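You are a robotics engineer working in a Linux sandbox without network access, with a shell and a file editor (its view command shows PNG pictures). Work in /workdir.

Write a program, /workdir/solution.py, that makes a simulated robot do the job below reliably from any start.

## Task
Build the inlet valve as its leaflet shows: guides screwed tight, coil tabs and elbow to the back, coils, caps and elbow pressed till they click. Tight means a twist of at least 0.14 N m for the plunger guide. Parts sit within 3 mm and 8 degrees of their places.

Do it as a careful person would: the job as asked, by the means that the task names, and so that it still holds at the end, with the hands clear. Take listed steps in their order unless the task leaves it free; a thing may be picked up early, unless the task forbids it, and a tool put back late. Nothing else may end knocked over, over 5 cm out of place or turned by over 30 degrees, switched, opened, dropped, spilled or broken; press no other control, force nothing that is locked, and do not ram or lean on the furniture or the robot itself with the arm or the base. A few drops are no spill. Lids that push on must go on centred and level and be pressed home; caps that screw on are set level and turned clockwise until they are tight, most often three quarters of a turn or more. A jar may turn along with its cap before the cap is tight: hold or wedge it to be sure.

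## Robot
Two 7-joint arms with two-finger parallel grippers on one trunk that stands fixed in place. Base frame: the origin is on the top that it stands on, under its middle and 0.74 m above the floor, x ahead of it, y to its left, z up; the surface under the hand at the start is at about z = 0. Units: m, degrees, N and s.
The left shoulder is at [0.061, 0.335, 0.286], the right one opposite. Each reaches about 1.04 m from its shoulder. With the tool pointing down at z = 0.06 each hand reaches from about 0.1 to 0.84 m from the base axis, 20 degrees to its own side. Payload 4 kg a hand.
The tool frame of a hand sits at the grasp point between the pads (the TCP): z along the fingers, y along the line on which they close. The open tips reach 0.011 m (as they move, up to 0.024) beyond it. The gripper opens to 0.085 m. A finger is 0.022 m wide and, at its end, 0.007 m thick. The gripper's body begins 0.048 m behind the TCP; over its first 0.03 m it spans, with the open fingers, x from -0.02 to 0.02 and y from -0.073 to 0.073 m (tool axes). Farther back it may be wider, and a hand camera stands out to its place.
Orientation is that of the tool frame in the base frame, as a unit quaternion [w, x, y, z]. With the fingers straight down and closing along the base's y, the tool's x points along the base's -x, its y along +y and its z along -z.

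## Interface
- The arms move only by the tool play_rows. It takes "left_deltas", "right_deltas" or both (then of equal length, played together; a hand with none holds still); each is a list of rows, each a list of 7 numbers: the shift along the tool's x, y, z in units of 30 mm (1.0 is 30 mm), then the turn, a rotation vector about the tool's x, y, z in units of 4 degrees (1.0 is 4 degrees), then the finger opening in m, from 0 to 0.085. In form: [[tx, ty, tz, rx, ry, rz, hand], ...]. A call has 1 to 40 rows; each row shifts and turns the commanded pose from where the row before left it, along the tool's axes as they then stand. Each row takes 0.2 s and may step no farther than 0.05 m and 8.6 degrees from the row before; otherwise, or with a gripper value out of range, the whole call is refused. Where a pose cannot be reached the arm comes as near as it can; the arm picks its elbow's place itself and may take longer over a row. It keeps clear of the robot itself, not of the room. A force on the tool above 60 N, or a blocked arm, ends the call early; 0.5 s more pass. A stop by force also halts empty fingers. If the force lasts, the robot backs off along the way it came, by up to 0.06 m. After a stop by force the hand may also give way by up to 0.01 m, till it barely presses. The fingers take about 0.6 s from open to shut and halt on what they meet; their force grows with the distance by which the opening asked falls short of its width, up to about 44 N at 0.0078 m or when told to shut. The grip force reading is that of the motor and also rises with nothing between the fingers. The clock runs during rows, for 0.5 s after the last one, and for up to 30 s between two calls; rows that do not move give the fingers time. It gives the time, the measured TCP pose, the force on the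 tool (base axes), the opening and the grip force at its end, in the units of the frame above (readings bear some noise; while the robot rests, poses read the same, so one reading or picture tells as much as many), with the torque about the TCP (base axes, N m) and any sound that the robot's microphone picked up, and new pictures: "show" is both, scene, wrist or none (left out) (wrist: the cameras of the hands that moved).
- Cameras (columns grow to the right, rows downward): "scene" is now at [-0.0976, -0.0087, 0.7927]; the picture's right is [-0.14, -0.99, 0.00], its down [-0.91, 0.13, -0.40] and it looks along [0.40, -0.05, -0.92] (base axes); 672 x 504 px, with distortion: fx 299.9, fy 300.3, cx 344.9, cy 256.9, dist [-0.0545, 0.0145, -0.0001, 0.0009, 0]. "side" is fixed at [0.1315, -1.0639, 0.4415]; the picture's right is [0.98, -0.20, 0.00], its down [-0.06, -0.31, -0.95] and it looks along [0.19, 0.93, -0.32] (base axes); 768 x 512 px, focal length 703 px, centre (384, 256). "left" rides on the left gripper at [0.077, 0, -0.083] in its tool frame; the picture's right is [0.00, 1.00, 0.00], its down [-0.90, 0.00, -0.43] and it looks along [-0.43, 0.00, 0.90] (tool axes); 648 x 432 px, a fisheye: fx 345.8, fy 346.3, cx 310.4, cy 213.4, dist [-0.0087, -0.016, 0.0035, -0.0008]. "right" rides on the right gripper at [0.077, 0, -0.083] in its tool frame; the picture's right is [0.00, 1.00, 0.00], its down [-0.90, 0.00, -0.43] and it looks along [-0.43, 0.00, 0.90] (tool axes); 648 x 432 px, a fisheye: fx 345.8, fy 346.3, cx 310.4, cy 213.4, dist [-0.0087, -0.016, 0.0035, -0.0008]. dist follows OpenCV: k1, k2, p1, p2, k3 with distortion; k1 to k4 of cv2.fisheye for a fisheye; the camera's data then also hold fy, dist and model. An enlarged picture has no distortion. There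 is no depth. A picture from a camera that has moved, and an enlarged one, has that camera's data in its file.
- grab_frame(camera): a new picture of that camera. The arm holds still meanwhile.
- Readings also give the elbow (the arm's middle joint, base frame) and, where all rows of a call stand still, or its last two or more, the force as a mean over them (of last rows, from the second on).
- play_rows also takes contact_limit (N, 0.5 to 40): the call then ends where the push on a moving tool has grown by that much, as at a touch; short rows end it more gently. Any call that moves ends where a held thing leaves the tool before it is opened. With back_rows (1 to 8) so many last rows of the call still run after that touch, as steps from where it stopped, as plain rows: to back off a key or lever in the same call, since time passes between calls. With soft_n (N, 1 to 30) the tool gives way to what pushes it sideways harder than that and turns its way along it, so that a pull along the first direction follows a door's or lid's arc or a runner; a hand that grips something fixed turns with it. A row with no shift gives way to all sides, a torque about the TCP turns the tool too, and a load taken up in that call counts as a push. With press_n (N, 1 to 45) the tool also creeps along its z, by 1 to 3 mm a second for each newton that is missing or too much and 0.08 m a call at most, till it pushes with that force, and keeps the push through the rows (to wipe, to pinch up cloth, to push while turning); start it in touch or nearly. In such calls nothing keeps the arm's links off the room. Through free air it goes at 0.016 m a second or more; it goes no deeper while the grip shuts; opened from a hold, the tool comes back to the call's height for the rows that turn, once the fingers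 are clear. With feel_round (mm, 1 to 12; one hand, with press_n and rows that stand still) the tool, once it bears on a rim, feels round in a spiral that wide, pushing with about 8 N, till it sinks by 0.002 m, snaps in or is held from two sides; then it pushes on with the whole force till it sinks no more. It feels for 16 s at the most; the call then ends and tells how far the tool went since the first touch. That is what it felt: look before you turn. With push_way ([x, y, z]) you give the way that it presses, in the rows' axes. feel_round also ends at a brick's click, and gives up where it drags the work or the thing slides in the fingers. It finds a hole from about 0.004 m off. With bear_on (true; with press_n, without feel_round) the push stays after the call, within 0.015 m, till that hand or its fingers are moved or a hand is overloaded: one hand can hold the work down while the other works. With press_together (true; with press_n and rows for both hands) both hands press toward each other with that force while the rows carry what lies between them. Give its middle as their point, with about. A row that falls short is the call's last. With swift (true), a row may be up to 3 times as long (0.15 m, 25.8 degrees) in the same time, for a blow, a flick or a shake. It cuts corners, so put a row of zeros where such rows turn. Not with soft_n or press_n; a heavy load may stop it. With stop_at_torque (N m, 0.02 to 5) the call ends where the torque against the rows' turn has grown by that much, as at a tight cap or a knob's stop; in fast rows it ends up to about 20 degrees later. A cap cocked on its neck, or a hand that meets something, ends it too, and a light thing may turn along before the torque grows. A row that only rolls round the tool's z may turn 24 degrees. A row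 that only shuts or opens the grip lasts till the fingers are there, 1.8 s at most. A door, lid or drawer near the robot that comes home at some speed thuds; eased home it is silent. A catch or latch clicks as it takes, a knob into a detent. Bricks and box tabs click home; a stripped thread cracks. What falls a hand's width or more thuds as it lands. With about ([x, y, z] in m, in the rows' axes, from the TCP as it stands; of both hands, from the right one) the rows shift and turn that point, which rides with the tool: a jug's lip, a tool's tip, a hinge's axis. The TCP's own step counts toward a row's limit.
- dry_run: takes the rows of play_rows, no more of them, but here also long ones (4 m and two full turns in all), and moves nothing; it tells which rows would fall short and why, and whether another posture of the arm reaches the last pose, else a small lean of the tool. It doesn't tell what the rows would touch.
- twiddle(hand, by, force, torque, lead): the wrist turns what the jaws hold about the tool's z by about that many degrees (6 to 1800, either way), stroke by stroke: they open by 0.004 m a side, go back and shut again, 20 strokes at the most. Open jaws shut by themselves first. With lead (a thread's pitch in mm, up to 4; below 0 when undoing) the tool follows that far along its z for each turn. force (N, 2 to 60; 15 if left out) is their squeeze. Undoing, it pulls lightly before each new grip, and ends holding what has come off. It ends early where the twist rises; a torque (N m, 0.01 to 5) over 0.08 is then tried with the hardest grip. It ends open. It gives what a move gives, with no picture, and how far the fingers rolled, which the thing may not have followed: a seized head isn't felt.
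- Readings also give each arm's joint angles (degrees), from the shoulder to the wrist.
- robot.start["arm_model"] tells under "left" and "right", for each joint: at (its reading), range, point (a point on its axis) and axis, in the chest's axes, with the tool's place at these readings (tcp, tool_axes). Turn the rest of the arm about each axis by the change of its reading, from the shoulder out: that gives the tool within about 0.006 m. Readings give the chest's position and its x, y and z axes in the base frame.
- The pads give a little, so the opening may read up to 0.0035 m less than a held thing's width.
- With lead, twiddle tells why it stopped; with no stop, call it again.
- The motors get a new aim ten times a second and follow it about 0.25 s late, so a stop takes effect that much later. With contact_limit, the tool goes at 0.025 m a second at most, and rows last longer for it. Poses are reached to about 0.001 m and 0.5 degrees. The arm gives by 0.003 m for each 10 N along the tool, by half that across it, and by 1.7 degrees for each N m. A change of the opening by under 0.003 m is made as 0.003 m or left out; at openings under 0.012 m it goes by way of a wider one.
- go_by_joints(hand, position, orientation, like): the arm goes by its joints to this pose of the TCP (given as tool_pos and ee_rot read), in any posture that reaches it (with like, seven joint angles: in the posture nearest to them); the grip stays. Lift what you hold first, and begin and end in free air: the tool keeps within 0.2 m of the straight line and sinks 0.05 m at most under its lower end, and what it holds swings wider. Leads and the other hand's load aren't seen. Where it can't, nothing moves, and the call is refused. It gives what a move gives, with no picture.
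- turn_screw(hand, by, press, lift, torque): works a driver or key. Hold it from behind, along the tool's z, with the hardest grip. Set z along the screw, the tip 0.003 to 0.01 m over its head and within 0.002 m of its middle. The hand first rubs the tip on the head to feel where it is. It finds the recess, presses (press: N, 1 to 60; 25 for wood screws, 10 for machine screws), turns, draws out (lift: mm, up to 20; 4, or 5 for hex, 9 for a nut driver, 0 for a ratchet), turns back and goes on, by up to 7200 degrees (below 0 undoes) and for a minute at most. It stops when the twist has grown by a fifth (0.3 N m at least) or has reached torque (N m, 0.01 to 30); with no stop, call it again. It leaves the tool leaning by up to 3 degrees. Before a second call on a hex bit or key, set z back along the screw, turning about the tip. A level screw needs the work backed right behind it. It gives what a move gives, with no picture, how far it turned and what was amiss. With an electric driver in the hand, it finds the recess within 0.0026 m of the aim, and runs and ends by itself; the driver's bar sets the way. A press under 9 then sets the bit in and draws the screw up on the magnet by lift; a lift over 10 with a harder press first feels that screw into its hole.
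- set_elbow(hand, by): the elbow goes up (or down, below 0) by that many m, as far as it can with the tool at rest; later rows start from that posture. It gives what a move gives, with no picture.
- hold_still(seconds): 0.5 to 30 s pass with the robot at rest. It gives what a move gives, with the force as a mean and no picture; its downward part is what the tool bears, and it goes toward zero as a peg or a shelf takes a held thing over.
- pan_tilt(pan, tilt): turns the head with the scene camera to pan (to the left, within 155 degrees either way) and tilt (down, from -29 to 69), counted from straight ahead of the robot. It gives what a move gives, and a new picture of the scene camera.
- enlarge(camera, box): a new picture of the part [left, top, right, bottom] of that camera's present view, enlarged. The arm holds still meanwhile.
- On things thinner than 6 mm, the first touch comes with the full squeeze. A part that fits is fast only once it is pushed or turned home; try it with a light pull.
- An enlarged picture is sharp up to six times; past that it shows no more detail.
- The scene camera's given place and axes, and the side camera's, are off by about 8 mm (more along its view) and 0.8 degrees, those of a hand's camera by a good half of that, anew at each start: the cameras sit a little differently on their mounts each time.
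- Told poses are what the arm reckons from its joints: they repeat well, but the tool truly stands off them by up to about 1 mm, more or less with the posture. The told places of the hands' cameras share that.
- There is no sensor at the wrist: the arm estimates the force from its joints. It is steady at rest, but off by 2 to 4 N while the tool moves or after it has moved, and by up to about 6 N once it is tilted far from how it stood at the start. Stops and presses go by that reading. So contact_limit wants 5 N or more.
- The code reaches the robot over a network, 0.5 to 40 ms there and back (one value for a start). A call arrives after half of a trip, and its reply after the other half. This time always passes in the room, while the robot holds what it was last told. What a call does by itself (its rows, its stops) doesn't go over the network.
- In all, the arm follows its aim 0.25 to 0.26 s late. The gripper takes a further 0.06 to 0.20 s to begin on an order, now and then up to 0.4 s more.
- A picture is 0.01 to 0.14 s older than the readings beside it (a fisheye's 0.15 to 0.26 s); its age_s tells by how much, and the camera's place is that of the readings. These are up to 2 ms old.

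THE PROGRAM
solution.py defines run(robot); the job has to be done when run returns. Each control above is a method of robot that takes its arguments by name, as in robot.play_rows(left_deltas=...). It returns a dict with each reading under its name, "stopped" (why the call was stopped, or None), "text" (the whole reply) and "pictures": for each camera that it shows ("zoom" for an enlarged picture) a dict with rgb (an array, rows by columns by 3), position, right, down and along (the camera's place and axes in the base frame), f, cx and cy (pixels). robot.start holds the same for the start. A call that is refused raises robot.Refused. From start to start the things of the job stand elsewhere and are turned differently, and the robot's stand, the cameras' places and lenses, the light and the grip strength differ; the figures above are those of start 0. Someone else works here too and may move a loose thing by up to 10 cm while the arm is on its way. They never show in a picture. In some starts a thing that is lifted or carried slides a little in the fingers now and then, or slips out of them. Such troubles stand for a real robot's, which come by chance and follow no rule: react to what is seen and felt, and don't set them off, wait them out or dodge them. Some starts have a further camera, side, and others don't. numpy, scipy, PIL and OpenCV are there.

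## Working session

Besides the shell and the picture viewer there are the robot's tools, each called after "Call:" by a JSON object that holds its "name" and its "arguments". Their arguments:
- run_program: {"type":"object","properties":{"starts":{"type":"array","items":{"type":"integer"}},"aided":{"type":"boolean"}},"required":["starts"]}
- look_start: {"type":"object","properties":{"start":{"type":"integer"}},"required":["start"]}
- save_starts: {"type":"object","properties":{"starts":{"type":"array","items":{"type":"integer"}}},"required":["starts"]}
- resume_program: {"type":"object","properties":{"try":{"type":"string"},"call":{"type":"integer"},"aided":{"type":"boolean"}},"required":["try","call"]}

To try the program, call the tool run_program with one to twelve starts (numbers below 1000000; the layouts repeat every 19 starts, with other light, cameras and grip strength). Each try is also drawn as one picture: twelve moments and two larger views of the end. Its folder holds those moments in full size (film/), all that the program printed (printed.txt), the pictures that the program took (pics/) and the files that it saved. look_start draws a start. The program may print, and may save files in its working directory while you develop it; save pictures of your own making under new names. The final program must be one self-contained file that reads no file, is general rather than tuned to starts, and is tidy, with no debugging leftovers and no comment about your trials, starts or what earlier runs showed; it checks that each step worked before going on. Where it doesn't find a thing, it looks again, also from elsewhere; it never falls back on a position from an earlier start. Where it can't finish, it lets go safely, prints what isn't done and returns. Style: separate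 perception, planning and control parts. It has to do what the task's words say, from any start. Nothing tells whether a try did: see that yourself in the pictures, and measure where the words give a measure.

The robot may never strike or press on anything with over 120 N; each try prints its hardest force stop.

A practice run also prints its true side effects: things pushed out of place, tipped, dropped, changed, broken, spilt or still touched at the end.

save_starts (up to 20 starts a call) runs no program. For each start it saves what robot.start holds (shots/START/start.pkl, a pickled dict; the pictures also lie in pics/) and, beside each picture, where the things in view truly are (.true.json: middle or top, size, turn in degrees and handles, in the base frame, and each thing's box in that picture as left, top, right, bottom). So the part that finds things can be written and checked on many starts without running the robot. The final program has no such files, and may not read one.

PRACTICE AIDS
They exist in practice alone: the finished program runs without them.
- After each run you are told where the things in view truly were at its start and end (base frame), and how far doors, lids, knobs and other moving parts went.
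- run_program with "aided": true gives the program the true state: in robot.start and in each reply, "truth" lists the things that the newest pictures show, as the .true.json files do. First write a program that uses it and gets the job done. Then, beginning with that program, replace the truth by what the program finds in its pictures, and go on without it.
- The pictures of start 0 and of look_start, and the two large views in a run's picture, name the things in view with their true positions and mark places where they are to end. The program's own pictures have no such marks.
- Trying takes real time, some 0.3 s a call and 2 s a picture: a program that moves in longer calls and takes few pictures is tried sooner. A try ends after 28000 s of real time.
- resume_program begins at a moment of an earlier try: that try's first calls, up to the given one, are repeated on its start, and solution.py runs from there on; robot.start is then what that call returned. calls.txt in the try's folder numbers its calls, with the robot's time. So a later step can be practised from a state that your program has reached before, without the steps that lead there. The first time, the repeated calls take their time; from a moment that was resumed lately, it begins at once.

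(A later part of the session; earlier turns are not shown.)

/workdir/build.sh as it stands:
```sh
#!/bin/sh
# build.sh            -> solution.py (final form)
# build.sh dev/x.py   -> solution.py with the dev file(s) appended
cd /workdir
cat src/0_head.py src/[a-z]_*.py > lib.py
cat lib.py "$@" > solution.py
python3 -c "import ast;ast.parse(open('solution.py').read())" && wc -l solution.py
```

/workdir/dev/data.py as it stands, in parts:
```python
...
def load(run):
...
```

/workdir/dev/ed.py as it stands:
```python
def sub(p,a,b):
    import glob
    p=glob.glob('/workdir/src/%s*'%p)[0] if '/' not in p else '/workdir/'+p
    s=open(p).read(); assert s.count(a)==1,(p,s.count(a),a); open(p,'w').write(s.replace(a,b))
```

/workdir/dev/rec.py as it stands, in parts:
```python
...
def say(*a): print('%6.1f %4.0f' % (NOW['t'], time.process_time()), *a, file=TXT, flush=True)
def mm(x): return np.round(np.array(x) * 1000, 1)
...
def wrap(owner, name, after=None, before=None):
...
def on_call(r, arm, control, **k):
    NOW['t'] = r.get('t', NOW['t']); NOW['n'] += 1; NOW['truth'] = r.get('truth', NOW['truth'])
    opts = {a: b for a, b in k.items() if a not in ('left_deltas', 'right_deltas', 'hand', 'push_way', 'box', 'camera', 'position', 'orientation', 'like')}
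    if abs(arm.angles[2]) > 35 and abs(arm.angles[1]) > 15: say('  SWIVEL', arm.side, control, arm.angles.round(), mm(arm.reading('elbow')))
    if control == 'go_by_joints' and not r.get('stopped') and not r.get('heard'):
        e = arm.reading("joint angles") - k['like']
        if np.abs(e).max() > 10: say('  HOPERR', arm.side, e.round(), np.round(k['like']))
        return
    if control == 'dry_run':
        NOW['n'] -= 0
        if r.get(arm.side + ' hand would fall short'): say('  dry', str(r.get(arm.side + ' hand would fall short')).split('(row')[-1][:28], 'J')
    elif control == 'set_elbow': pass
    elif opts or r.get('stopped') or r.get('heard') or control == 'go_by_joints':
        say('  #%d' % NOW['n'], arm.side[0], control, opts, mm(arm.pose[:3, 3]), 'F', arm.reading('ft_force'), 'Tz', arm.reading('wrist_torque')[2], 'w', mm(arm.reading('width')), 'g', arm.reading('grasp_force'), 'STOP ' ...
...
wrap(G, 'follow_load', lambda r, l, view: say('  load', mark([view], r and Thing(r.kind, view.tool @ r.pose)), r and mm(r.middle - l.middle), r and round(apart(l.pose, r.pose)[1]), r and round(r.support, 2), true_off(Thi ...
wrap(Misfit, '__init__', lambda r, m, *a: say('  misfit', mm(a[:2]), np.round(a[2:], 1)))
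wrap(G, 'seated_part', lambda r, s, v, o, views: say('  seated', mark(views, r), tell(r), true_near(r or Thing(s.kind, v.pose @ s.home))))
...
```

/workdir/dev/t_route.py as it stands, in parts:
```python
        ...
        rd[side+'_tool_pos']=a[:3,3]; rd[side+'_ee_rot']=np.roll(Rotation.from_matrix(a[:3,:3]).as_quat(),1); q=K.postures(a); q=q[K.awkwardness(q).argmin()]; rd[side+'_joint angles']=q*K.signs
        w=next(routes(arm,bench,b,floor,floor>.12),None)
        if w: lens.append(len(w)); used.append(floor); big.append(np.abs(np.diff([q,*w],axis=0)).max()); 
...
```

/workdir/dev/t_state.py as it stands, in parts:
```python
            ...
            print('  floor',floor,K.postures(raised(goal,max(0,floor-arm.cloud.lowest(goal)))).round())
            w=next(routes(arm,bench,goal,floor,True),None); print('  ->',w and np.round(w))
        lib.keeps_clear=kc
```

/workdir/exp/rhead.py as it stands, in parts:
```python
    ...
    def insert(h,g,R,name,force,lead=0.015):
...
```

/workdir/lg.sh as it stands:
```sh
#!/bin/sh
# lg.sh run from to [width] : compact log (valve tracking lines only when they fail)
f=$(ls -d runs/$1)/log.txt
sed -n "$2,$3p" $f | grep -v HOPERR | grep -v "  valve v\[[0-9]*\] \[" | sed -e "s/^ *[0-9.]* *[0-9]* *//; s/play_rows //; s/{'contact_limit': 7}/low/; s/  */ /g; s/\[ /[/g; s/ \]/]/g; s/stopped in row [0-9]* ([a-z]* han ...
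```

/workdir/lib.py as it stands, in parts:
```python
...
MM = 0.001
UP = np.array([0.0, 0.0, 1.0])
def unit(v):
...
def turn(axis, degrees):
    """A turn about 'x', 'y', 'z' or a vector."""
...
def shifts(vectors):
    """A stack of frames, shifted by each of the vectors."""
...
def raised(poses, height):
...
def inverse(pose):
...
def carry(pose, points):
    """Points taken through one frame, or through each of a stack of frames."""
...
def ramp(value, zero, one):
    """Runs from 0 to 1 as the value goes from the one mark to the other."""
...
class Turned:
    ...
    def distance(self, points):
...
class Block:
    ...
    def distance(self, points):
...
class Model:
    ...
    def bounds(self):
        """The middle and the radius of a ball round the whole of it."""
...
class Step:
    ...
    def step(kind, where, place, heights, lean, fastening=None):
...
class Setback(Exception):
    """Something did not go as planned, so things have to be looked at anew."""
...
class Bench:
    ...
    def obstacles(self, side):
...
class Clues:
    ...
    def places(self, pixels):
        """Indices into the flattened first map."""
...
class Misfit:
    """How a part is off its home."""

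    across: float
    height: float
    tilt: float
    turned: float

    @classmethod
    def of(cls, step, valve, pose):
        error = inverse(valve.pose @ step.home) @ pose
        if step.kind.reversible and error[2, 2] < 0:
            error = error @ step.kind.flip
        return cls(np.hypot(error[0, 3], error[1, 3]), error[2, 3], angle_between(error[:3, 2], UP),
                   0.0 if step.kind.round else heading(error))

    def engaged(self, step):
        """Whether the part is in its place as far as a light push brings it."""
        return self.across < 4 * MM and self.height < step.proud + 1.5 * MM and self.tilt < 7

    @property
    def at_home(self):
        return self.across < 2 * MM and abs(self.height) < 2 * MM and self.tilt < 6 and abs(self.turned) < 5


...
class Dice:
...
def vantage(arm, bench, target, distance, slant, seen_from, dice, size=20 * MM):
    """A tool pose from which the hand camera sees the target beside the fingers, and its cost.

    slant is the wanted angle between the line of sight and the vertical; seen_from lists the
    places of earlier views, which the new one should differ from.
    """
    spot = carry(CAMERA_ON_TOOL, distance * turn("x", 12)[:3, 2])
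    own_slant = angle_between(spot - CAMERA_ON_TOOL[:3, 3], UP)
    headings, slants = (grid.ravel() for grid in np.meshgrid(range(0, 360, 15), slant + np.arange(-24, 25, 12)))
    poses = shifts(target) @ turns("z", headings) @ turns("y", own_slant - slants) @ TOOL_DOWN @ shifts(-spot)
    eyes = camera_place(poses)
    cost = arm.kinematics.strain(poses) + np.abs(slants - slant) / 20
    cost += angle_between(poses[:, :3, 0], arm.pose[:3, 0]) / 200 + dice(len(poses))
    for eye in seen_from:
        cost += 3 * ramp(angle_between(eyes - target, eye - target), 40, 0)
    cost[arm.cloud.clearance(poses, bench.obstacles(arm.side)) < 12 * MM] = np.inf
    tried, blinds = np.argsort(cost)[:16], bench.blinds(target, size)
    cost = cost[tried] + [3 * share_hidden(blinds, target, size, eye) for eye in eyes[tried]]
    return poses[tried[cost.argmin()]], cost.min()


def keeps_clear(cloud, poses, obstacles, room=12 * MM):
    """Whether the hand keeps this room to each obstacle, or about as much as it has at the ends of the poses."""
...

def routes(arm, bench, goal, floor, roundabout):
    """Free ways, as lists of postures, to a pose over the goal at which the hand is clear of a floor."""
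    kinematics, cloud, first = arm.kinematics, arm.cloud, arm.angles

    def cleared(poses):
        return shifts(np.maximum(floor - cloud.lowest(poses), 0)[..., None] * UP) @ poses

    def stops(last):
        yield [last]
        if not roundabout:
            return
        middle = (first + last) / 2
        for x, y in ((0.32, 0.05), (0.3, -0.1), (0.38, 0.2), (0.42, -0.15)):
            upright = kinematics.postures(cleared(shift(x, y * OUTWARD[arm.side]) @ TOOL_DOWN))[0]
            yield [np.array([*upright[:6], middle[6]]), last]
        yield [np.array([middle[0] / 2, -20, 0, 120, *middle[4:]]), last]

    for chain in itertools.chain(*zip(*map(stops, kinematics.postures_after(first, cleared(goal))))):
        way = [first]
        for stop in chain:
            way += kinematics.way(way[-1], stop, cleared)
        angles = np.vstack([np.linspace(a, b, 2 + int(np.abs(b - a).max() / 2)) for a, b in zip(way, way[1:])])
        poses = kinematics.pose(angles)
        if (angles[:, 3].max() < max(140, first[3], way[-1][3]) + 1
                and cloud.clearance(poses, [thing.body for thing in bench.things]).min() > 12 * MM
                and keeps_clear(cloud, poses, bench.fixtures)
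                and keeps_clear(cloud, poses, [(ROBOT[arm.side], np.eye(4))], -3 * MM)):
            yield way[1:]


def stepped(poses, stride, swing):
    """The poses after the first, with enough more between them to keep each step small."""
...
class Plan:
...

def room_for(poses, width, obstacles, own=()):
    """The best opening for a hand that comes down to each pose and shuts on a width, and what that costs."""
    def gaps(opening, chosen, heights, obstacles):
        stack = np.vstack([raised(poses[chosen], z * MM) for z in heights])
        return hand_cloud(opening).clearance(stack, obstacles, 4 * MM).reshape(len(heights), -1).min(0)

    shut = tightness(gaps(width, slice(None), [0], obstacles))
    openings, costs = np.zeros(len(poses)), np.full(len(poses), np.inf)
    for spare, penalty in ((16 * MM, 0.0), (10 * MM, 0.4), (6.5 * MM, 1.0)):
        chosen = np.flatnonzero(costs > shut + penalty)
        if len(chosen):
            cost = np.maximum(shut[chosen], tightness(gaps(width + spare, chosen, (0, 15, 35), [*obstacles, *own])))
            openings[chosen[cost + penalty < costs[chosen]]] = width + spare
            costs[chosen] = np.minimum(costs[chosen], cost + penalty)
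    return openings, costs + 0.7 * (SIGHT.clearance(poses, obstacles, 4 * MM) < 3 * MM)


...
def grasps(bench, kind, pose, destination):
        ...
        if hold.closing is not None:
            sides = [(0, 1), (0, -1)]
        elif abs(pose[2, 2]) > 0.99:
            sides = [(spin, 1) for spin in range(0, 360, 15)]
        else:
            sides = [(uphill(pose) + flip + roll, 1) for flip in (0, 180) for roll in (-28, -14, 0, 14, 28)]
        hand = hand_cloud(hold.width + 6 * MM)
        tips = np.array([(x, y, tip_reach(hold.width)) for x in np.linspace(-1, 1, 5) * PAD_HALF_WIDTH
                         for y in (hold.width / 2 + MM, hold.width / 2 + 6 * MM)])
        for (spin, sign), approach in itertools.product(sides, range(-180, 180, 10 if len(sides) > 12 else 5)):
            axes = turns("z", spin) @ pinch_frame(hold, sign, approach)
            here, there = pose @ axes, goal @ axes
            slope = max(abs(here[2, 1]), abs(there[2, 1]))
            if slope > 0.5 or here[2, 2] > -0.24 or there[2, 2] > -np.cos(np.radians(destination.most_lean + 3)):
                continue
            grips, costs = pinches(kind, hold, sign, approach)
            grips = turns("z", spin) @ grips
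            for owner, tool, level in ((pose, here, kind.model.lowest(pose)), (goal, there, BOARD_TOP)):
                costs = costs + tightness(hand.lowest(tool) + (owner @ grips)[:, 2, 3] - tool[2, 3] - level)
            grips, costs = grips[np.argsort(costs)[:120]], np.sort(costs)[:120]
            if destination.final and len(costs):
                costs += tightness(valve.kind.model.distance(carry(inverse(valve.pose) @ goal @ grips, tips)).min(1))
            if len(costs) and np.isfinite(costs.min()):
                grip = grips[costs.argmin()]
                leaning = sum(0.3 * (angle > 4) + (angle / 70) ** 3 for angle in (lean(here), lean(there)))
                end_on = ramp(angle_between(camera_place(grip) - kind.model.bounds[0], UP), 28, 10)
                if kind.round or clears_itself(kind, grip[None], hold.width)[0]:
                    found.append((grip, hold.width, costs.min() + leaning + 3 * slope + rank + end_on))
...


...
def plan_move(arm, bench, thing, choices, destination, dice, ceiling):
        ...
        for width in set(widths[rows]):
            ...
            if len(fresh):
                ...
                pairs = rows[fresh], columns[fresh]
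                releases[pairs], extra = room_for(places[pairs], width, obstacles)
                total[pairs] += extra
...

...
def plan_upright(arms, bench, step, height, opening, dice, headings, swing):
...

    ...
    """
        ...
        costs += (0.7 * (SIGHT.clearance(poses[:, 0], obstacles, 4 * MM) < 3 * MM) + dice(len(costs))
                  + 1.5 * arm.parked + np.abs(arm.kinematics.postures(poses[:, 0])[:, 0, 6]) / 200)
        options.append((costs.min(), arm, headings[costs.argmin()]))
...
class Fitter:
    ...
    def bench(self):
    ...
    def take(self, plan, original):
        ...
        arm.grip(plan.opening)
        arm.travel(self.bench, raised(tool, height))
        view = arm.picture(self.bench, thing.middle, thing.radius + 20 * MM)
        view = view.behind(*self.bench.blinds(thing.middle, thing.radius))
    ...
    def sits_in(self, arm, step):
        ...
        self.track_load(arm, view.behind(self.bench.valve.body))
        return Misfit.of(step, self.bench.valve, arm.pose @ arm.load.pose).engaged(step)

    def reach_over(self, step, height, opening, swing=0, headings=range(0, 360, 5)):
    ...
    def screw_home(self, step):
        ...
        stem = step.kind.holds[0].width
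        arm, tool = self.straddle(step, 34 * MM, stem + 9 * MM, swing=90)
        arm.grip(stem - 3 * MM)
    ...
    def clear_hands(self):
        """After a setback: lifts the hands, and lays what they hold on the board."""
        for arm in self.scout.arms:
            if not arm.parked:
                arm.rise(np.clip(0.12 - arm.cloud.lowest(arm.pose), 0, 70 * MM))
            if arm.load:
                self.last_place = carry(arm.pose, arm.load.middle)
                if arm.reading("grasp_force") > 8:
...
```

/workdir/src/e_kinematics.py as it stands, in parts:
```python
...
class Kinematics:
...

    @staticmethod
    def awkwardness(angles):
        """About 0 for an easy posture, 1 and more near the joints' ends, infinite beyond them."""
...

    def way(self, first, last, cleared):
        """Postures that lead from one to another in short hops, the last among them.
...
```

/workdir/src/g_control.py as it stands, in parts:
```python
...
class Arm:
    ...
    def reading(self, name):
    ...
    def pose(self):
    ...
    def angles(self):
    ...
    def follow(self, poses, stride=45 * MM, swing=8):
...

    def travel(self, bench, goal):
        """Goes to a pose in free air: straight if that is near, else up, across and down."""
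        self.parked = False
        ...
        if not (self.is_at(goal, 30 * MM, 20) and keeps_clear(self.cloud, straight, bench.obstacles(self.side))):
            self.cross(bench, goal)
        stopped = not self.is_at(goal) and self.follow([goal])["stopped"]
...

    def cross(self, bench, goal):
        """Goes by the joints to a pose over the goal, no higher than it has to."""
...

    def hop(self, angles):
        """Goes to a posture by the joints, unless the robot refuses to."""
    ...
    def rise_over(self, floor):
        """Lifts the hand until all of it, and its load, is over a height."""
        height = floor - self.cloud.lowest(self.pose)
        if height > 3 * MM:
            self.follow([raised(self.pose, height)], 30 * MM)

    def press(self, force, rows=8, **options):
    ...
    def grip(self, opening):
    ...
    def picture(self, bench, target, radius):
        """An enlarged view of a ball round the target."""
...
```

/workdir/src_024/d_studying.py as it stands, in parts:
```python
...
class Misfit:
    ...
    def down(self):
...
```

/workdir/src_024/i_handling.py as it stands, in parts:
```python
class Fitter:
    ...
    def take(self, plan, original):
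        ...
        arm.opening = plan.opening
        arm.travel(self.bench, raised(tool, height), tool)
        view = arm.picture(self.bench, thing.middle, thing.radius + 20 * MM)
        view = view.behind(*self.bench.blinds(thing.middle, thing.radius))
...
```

View /workdir/pics/a.png

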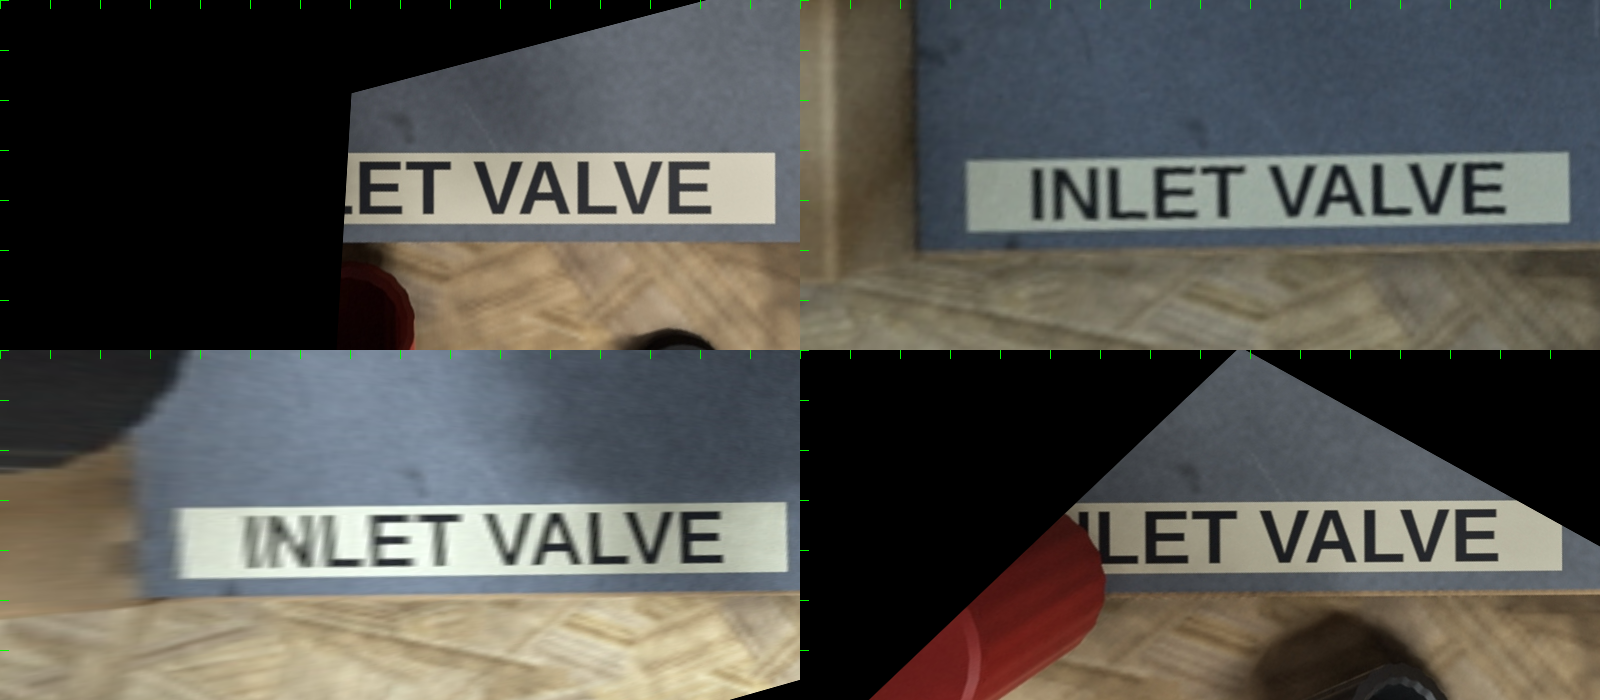

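```bash
cd /workdir && python3 - <<'E'
import sys,re; sys.path.insert(0,'dev')
from ed import sub
s=open('src/e_kinematics.py').read()
i=s.index('    @staticmethod'); j=s.index('    def way(')
s=s[:i]+'''    def awkwardness(self, angles):
        """About 0 for an easy posture, 1 and more near the joints' ends, infinite beyond them."""
        base, _, _, bend, twist, pitch, roll = np.moveaxis(np.abs(angles), -1, 0)
        elbow_out = self.upper * np.sin(np.radians(angles[..., :2])).prod(-1) * np.sign(self.shoulder[1])
        near = np.stack([ramp(base, 70, 120), ramp(bend, 132, 143), ramp(bend, 55, 15), ramp(twist, 80, 165),
                         ramp(pitch, 98, 114), ramp(roll, 130, 168), ramp(elbow_out, 0.14, 0.22)])
        return np.where(near.max(0) < 1, 2 * (near ** 2).sum(0) + 0.5 * ramp(pitch, 20, 0), np.inf)

    def burdens(self, *poses):
        """For each way of folding the wrist, how awkward it is to go through a few poses in turn."""
        postures = self.postures(np.stack(poses))
        jumps = np.abs(np.diff(postures, axis=0)).max((0, -1), initial=0) > 90
        return np.where(jumps, np.inf, self.awkwardness(postures).max(0))

    def strain(self, poses, headroom=60 * MM):
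        """How awkward it is to come down to each pose."""
        return self.burdens(raised(poses, headroom), poses).min(-1)

    def postures_after(self, first, *poses):
        """The angles for a pose from which the arm can go on through the others, the handiest first."""
        postures, costs = self.postures(poses[0]), self.burdens(*poses)
        if np.isinf(costs).all():
            costs = np.minimum(self.burdens(poses[-1]), 9)
            costs[costs > costs.min()] = np.inf
        costs += np.abs(postures - first).sum(1) / 200
        return [postures[i] for i in np.argsort(costs) if np.isfinite(costs[i])]

'''+s[j:]
open('src/e_kinematics.py','w').write(s)
sub('f_planning','''def routes(arm, bench, goal, floor, roundabout):
    """Free ways, as lists of postures, to a pose over the goal at which the hand is clear of a floor."""''',
'''def routes(arm, bench, goals, floor, roundabout):
    """Free ways, as lists of postures, to a pose that is clear of a floor and leads on down through the goals."""''')
sub('f_planning','postures_after(first, cleared(goal))','postures_after(first, cleared(goals[0]), *goals)')
sub('f_planning','''    cost = arm.kinematics.strain(poses) + np.abs(slants - slant) / 20
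''','''    cost = arm.kinematics.strain(poses, 0) + np.abs(slants - slant) / 20 + 2 * ramp(poses[:, 0, 3], 0.14, 0.04)
''')
sub('g_','''    def travel(self, bench, goal):
        """Goes to a pose in free air: straight if that is near, else up, across and down."""''','''    def travel(self, bench, goal, *onward):
        """Goes to a pose in free air, in a posture from which the hand can go on to further ones."""''')
sub('g_','self.cross(bench, goal)','self.cross(bench, [goal, *onward])')
s=open('src/g_control.py').read()
i=s.index('    def cross('); j=s.index('    def hop(')
s=s[:i]+'''    def cross(self, bench, goals):
        """Goes up, no higher than it has to, and by the joints to a pose over the first goal."""
        refusals = 0
        for floor, roundabout in ((0.075, False), (0.1, False), (0.135, True), (0.135, True), (0.18, True)):
            self.rise_over(floor)
            route = next(itertools.islice(routes(self, bench, goals, floor, roundabout), refusals, None), None)
            if route and all(map(self.hop, route)):
                return
            refusals += route is not None
            if roundabout:
                self.draw_back(bench)
        raise Setback(f"the {self.side} arm finds no way to its goal")

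    def draw_back(self, bench):
        """Goes a little way toward the middle of the board, where there is more room to turn."""
        goal = shifts(70 * MM * unit((bench.board[:3, 3] - self.pose[:3, 3]) * (1, 1, 0))) @ self.pose
        if keeps_clear(self.cloud, np.array([self.pose, *stepped([self.pose, goal], 10 * MM, 3)]),
                       bench.obstacles(self.side), 0.0):
            self.follow([goal], 25 * MM)

'''+s[j:]
s=s.replace('''        if height > 3 * MM:
            self.follow([raised(self.pose, height)], 30 * MM)
''','''        stopped = height > 3 * MM and self.follow([raised(self.pose, height)], 30 * MM)["stopped"]
        if stopped:
            raise Setback(f"the {self.side} hand was stopped on its way up: {stopped}")
''')
open('src/g_control.py','w').write(s)
sub('f_plans','''gaps(width + spare, chosen, (0, 15, 35), [*obstacles, *own])))''','''gaps(width + spare, chosen, range(0, 40, 7), obstacles + own)))''')
sub('f_plans','def room_for(poses, width, obstacles, own=()):','def room_for(poses, width, obstacles, own):')
sub('f_plans','room_for(places[pairs], width, obstacles)','room_for(places[pairs], width, obstacles, [])')
sub('f_plans','''                         for y in (hold.width / 2 + MM, hold.width / 2 + 6 * MM)])
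''','''                         for y in (hold.width / 2 + MM, hold.width / 2 + 6 * MM)])
        edges = np.vstack([tips[[1, -1]] - back * MM * UP for back in (0, 8, 16, 24)])
''')
sub('f_plans','''            if len(costs) and np.isfinite(costs.min()):
''','''            if abs(pose[2, 2]) < 0.99 and len(costs):
                falling = inverse(pose) @ np.stack([raised(pose @ grips, z * MM) for z in range(0, 37, 6)])
                costs += 3 * ramp(kind.model.distance(carry(falling, edges)).min((0, 2)), 4 * MM, 0) ** 2
            if len(costs) and np.isfinite(costs.min()):
''')
sub('f_plans','''+ 1.5 * arm.parked + np.abs(arm.kinematics.postures(poses[:, 0])[:, 0, 6]) / 200)''','''+ 1.5 * arm.parked + np.abs(arm.kinematics.postures(poses)[..., 0, 6]).mean(1) / 200)''')
sub('i_','''        arm.travel(self.bench, raised(tool, height))
        view = arm.picture(self.bench, thing.middle''','''        arm.travel(self.bench, raised(tool, height), tool)
        view = arm.picture(self.bench, thing.middle''')
sub('i_','''            arm.travel(self.bench, raised(tool, height))
            middle''','''            arm.travel(self.bench, raised(tool, height), tool)
            middle''')
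sub('i_','stem + 9 * MM, swing=90)','stem + 9 * MM, swing=200)')
sub('i_','''        return Misfit.of(step, self.bench.valve, arm.pose @ arm.load.pose).engaged(step)
''','''        return Misfit.glimpsed(step, self.bench.valve, arm.pose @ arm.load.pose, view.eye).engaged(step)
''')
sub('d_studying','''    def engaged(self''','''    @classmethod
    def glimpsed(cls, step, valve, pose, eye):
        """The same from one view, in which the part may be a little farther off than it seems."""
        sight = unit(carry(pose, step.kind.model.bounds[0]) - eye)
        misfits = {depth: cls.of(step, valve, shifts(depth * sight) @ pose) for depth in np.arange(7) * MM}
        return misfits[min(misfits, key=lambda depth: misfits[depth].across + 0.45 * depth)]

    def engaged(self''')
sub('i_','''        for arm in self.scout.arms:
            if not arm.parked:
''','''        for arm in self.scout.arms:
            if not arm.load and arm.opening > 5 * MM and arm.reading("grasp_force") > 1.5:
                arm.grip(arm.opening + 14 * MM)     # something is wedged between the fingers
            if not arm.parked:
''')
sub('dev/rec.py',"if np.abs(e).max() > 10:","if np.abs(e).max() > 10 and abs(k['like'][1]) > 8:")
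sub('dev/rec.py',"wrap(Misfit, '__init__', lambda r, m, *a: say('  misfit', mm(a[:2]), np.round(a[2:], 1)))","wrap(Misfit, 'engaged', lambda r, m, s: say('  engaged', r, mm([m.across, m.height]), np.round([m.tilt, m.turned], 1)))\nwrap(Scout, 'review', lambda m, *a: m and say('  misfit', mm([m.across, m.height]), np.round([m.tilt, m.turned], 1)))")
sub('dev/rec.py',"abs(arm.angles[1]) > 15:","abs(arm.angles[1]) > 15 and opts:")
sub('dev/t_route.py','routes(arm,bench,b,','routes(arm,bench,[b],')
sub('dev/t_state.py','routes(arm,bench,goal,','routes(arm,bench,[goal],')
E
sh build.sh dev/rec.py; python3 dev/t_route.py; timeout 500 python3 dev/t_plan.py
```

```text
2551 solution.py
fail [0.2013 0.1919 0.235 ] [ 0.2143 -0.1111  0.1118] [ 10.  26.   0. 126. 149. -84. -16.] [[-63.  58.  -0.  60. -12.  96. -18.]
 [-63.  58.  -0.  60. 168. -96. 162.]]
fail [ 0.2733 -0.0642  0.2351] [0.1227 0.1213 0.0688] [-62.  47.  -0.  57.   1. 108.   1.] [[-21.  52.  -0. 127. -40.  59. 179.]
 [-21.  52.  -0. 127. 140. -59.  -1.]]
fail [ 0.1736 -0.1439  0.2473] [0.448  0.3014 0.1124] [-102.   44.   -0.   75.   42.   94.   49.] [[  -5.   26.   -0.  114.    2.   39.  -70.]
 [  -5.   26.   -0.  114. -178.  -39.  110.]]
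3 [3. 6. 8.] [34.9242 39.3291 67.7985] [(0.075, 148), (0.135, 107), (0.1, 38), (0.18, 2), (0.22, 1)] 0.02925379196802775
fail [0.24   0.2167 0.2347] [ 0.2316 -0.3406  0.1051] [ 80.  26.   0.  93. -23.  41.  50.] [[  64.   52.    0.  134.  -36.   61. -176.]
 [  64.   52.    0.  134.  144.  -61.    4.]]
fail [ 0.2316 -0.3406  0.2363] [ 0.1823 -0.2295  0.067 ] [ 64.  27.   0. 133. 149. -82. -11.] [[ 70.  51.   0. 119. -17.  65.  -3.]
 [ 70.  51.   0. 119. 163. -65. 177.]]
2 [3. 6. 9.] [34.6296 39.3069 57.0578] [(0.075, 158), (0.135, 91), (0.1, 47), (0.18, 1)] 0.026367483933766683
017_start1 19.3 elbow(90) r65/25 c3.8 | plunge(87) l43/50 c8.4 | red co(0) stage l20/20 c2.7 -> l0/0 c0.5 | blue c(0) stage l30/30 c2.8 -> l0/0 c0.0
018_start10 16.8 elbow(88) r28/60 c4.6 | diaphr(108) stage r17/17 c13.2 -> stage r13/60 c8.4 -> l0/0 c2.5 | plunge(0) l10/10 c1.2 | guide(106) stage r1/1 c6.5 -> stage r31/75 c5.5 -> l0/0 c0.1 | red ca(91) stage r19/20 c6.5 -> stage l50/40 c4.4 -> r0/0 c0.0
018_start15 20.0 elbow(90) stage l4/0 c5.9 -> l60/30 c3.3 | diaphr(0) r10/10 c4.0 | plunge(0) l20/20 c1.1 | guide(106) stage r1/1 c6.4 -> stage r31/75 c5.3 -> l0/0 c0.1 | guide(90) stage r30/60 o6 c8.2 -> r0/0 c0.1 | red co(96) stage r35/32 c15.0 -> stage r34/70 c9.1 -> r0/0 c0.3
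018_start6 13.7 elbow(92) r62/30 c3.6 | guide(106) stage r1/1 c7.5 -> stage r31/75 c5.6 -> l0/0 c0.1 | guide(90) stage l0/16 c6.8 -> stage l31/75 c5.5 -> l0/0 c0.1 | red co(0) stage r20/20 o6 c4.7 -> l0/0 c0.2
018_start9 17.3 elbow(89) r49/40 c4.3 | diaphr(109) stage r6/7 c12.5 -> stage l13/60 c8.2 -> l0/0 c2.5 | plunge(88) l42/50 c8.7 | guide(102) stage r63/40 c7.2 -> r0/0 c0.1 | guide(124) stage l1/19 o10 c8.4 -> stage l31/75 c5.6 -> l0/0 c0.1 | red ca(91) stage r26/65 c4.3 -> r0/0 c0.0
019_start19 13.9 elbow(89) stage l1/0 c5.6 -> l60/30 c3.2 | plunge(0) l10/10 c1.0 | plunge(0) r50/50 c3.4 | guide(106) stage r1/1 c6.5 -> stage r31/75 c5.5 -> l0/0 c0.1 | red co(0) stage r30/30 c2.8 -> l0/0 c0.4
019_start23 13.0 elbow(93) l63/30 c3.9 | diaphr(47) r47/0 c4.1 | diaphr(0) l10/10 c3.9 | guide(107) stage r13/14 c7.7 -> stage r31/75 c5.4 -> r0/0 c0.1 | guide(102) stage l30/27 o10 c12.1 -> stage l31/75 c5.4 -> l0/0 c0.1
019_start26 13.4 elbow(90) stage l2/0 c5.8 -> l60/30 c3.2 | guide(104) stage r1/1 c7.0 -> stage r31/75 c5.4 -> r0/0 c0.1 | guide(115) stage l40/75 c6.8 -> l0/0 c0.1 | red co(0) FAIL [ 0.153 -0.343  0.016] | blue c(0) stage r20/20 c2.7 -> l0/0 c0.0
019_start30 13.0 elbow(89) r29/60 c4.2 | diaphr(0) r40/40 c4.1 | guide(105) stage r0/1 c6.4 -> stage r31/75 c5.2 -> l0/0 c0.1 | red ca(88) stage r19/17 c7.5 -> stage r45/45 c4.4 -> r0/0 c0.0
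019_start32 13.2 elbow(90) stage r2/0 c5.6 -> l60/30 c3.2
019_start35 10.2 elbow(89) stage l2/0 c5.6 -> l60/30 c3.3
019_start36 11.3 elbow(90) r65/25 c3.7 | diaphr(0) r10/10 c4.0 | red co(43) stage l2/45 c2.8 -> l0/0 c0.4
```

```bash
cd /workdir && n=$(grep -n "DO red coil" runs/026_start83/log.txt | head -1 | cut -d: -f1); ./lg.sh 026_start83 $n $((n+24)) 190; python3 - <<'E'
import sys; sys.path.insert(0,'dev')
from ed import sub
sub('e_','''        postures = self.postures(np.stack(poses))
        jumps = np.abs(np.diff(postures, axis=0)).max((0, -1), initial=0) > 90
        return np.where(jumps, np.inf, self.awkwardness(postures).max(0))
''','''        postures = self.postures(np.stack(poses))
        costs, jumps = self.awkwardness(postures), np.abs(np.diff(postures, axis=0)).max((0, -1), initial=0) > 90
        return np.maximum(costs[-1], np.minimum(costs.max(0) + 8 * jumps, 8))
''')
sub('e_','''        postures, costs = self.postures(poses[0]), self.burdens(*poses)
        if np.isinf(costs).all():
            costs = np.minimum(self.burdens(poses[-1]), 9)
            costs[costs > costs.min()] = np.inf
        costs += np.abs(postures - first).sum(1) / 200
        return [postures[i] for i in np.argsort(costs) if np.isfinite(costs[i])]
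''','''        postures = self.postures(poses[0])
        costs = np.minimum(self.burdens(*poses), 20) + np.abs(postures - first).sum(1) / 200
        return [postures[i] for i in np.argsort(costs) if costs[i] < costs.min() + 4]
''')
E
sh build.sh dev/rec.py;  python3 dev/t_plan.py 019_start26
```

```text
=== DO red coil (red seat) attempt 0 call 584 MB 292
study v[95, 96] red coil@[150.3 -342.3 16.] tilt 0 hd -50 sup 0.59 sh 0.55
plan right final False lean 40/40 open 48.0/48.0 cost 4.7 goal [214.5 -296 11.] grip [7.8 2.1 28.7] TRUE [152 -342 16.] tilt 0 yaw -139.0
grip 48.0 -> 48.3 g 0.1 F [-0.4 -1.4 0.] Tz -0.16
hoverfit v[97] [0.3 -0.5 -0.] 0.73 was 0.59
#598 r low [152.5 -341.2 27.9] F [-1.8 -1.2 -0.9] Tz -0.07 w 48.3 g 0.1 
lower [0.8 -0.3 0.3 -0 -0.2 0.1]
grip 23.0 -> 30.5 g 43.1 F [-1.9 -1.2 -0.8] Tz -0.12
load v[98] [0.1 1.1 0.1] 1 0.75 true-it [-0 -1 -0.6] tilt 1/0
#608 r low [223.1 -298.6 39.3] F [-1.2 -1.2 -1.8] Tz 0.01 w 30.5 g 42.7 
lower [-0.1 -0.2 -0.9 0.1 -0 0.6]
grip 48.0 -> 48.3 g 0.0 F [-1.3 -1.2 -1.9] Tz -0.01
study v[99, 100] red coil@[219.8 -301.2 27.] tilt 0 hd -42 sup 0.63 sh 0.54
plan left final True lean 0/0 open 48.0/48.0 cost 0.6 goal [286.3 -47.3 70.] grip [0 0 30.9] TRUE [222 -301 27.] tilt 0 yaw -132.0
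grip 48.0 -> 48.1 g 0.0 F [0.2 0.2 0.2] Tz 0.09
hoverfit v[101] [1.3 1 -0.] 0.74 was 0.63
#625 l low [215.2 -294.6 42.] F [-1.5 0.5 -0.9] Tz 0.27 w 48.1 g 0.0 
lower [0.1 -0.3 -0.1 0.5 0.3 0.4]
grip 23.0 -> 30.8 g 43.4 F [-1.9 0.7 -0.5] Tz 0.27
load v[102] [-0.4 0.1 -0.3] 1 0.53 true-it [1.5 -0.4 0.2] tilt 0/1
#638 l low [286.8 -45.7 102.4] F [0.3 -1 0.8] Tz 0.22 w 30.8 g 43.1 STOP 
lower [0.2 -0.1 -2.3 -0.3 -0.1 0.2]
2548 solution.py
019_start26 19.6 elbow(90) stage l2/0 c5.8 -> l60/30 c3.2 | guide(104) stage r1/1 c7.0 -> stage r31/75 c5.4 -> r0/0 c0.1 | guide(115) stage l40/75 c6.8 -> l0/0 c0.1 | red co(0) FAIL [ 0.153 -0.343  0.016] | blue c(0) stage r20/20 c2.7 -> l0/0 c0.0
```

```bash
cd /workdir; ls; ls src dev; wc -l src/*; cat dev/t_plan.py
```

```text
build.sh
dev
exp
lg.sh
lib.py
lm.py
log.txt
mont.py
pics
pr.sh
runs
shots
solution.py
src
src_024
start0
dev:
collect.py
data.py
depth.py
ed.py
loads.pkl
loads.py
mount.pkl
rec.py
show_spots.py
spots.pkl
st_plot.py
studies.py
studies_a.pkl
studies_b.pkl
studies_c.pkl
studies_d.pkl
sv.py
t_board.py
t_cal.py
t_col.py
t_plan.py
t_route.py
t_spot.py
t_state.py
t_valve.py
vthr.py
x_hop.py
zv.py

src:
0_head.py
a_geometry.py
b_catalogue.py
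c_views.py
d_bench.py
d_finding.py
d_spotting.py
d_studying.py
e_kinematics.py
f_planning.py
f_plans.py
g_control.py
h_scouting.py
i_handling.py
j_job.py
    12 src/0_head.py
   357 src/a_geometry.py
   233 src/b_catalogue.py
   162 src/c_views.py
    98 src/d_bench.py
   105 src/d_finding.py
   220 src/d_spotting.py
   164 src/d_studying.py
    84 src/e_kinematics.py
   105 src/f_planning.py
   246 src/f_plans.py
   181 src/g_control.py
   172 src/h_scouting.py
   207 src/i_handling.py
   123 src/j_job.py
  2469 total
import sys; sys.path.insert(0,'dev')
from data import *
class R: pass
KINDS=[VALVE,ELBOW,*COILS.values(),*CAPS.values(),SCREEN,*HOLDERS,GUIDE,DIAPHRAGM,PLUNGER]
rows=pickle.load(open('dev/spots.pkl','rb'))
rb=R(); rb.start=pickle.load(open('shots/0/start.pkl','rb')); rd=dict(rb.start)
arms=[Arm(rb,s,rd) for s in ('left','right')]
def desc(p,th): return '%s%.0f/%.0f%s c%.1f'%(p.arm.side[0],lean(p.thing.pose@p.grip),lean(p.goal@p.grip),'' if p.opening-p.width>.012 else ' o%.0f'%((p.opening-p.width)*1e3),p.cost)
for r in sys.argv[1:] or RUNS:
    T=load(r)[0]['truth']; b=[t for t in T if 'board' in t['name']][0]['centre']; bench=Bench(shift(b[0],b[1])); bench.valve=Thing(VALVE,true_pose([t for t in T if t['name']=='valve body'][0]))
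    for t in T:
        if t['name'] in NAMES and t['name']!='valve body':
            c=[x for x in rows if x['run']==r and x['ok'] and x['tc']==t['centre'] and x['kind']!='holder']
            bench.loose.append(Thing(NAMES[t['name']],true_pose(t) if t['tilt']==0 else max(c,key=lambda x:x['sup']*x['score'])['pose']))
    for h,k in (((.019,.139),0),((-.114,-.123),1),((-.052,.186),0)): bench.loose.append(Thing(HOLDERS[k],shift(b[0]+h[0],b[1]+h[1],.011)))
    out=[]; t0=time.time(); dice=np.zeros
    for i,step in enumerate(LEAFLET):
        bench.valve.kind=valve_with(tuple(LEAFLET[:i])); th=[t for t in bench.loose if t.kind is step.kind][0]; s=step.kind.name[:6]+'(%.0f) '%th.tilt
        for k in range(4):
            p=plan_next(arms,bench,th,step,dice,2+k)
            if not p: s+='FAIL %s'%th.middle.round(3); break
            if p.final: s+=desc(p,th); break
            s+='stage '+desc(p,th)+' -> '; th.pose=p.goal if abs(Thing(th.kind,p.goal).tilt-35)>1 else shift(*p.goal[:2,3],.011)
        bench.loose.remove(th)
        if not p or p.cost>3.2 or s.count('stage')>(th.kind is GUIDE) or lean(th.pose@p.grip)>4 or any(float(x.split()[0])>6.5 for x in s.split(' c')[1:] if x[0].isdigit()): out.append(s)
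    print(r,round(time.time()-t0,1),' | '.join(out))
```

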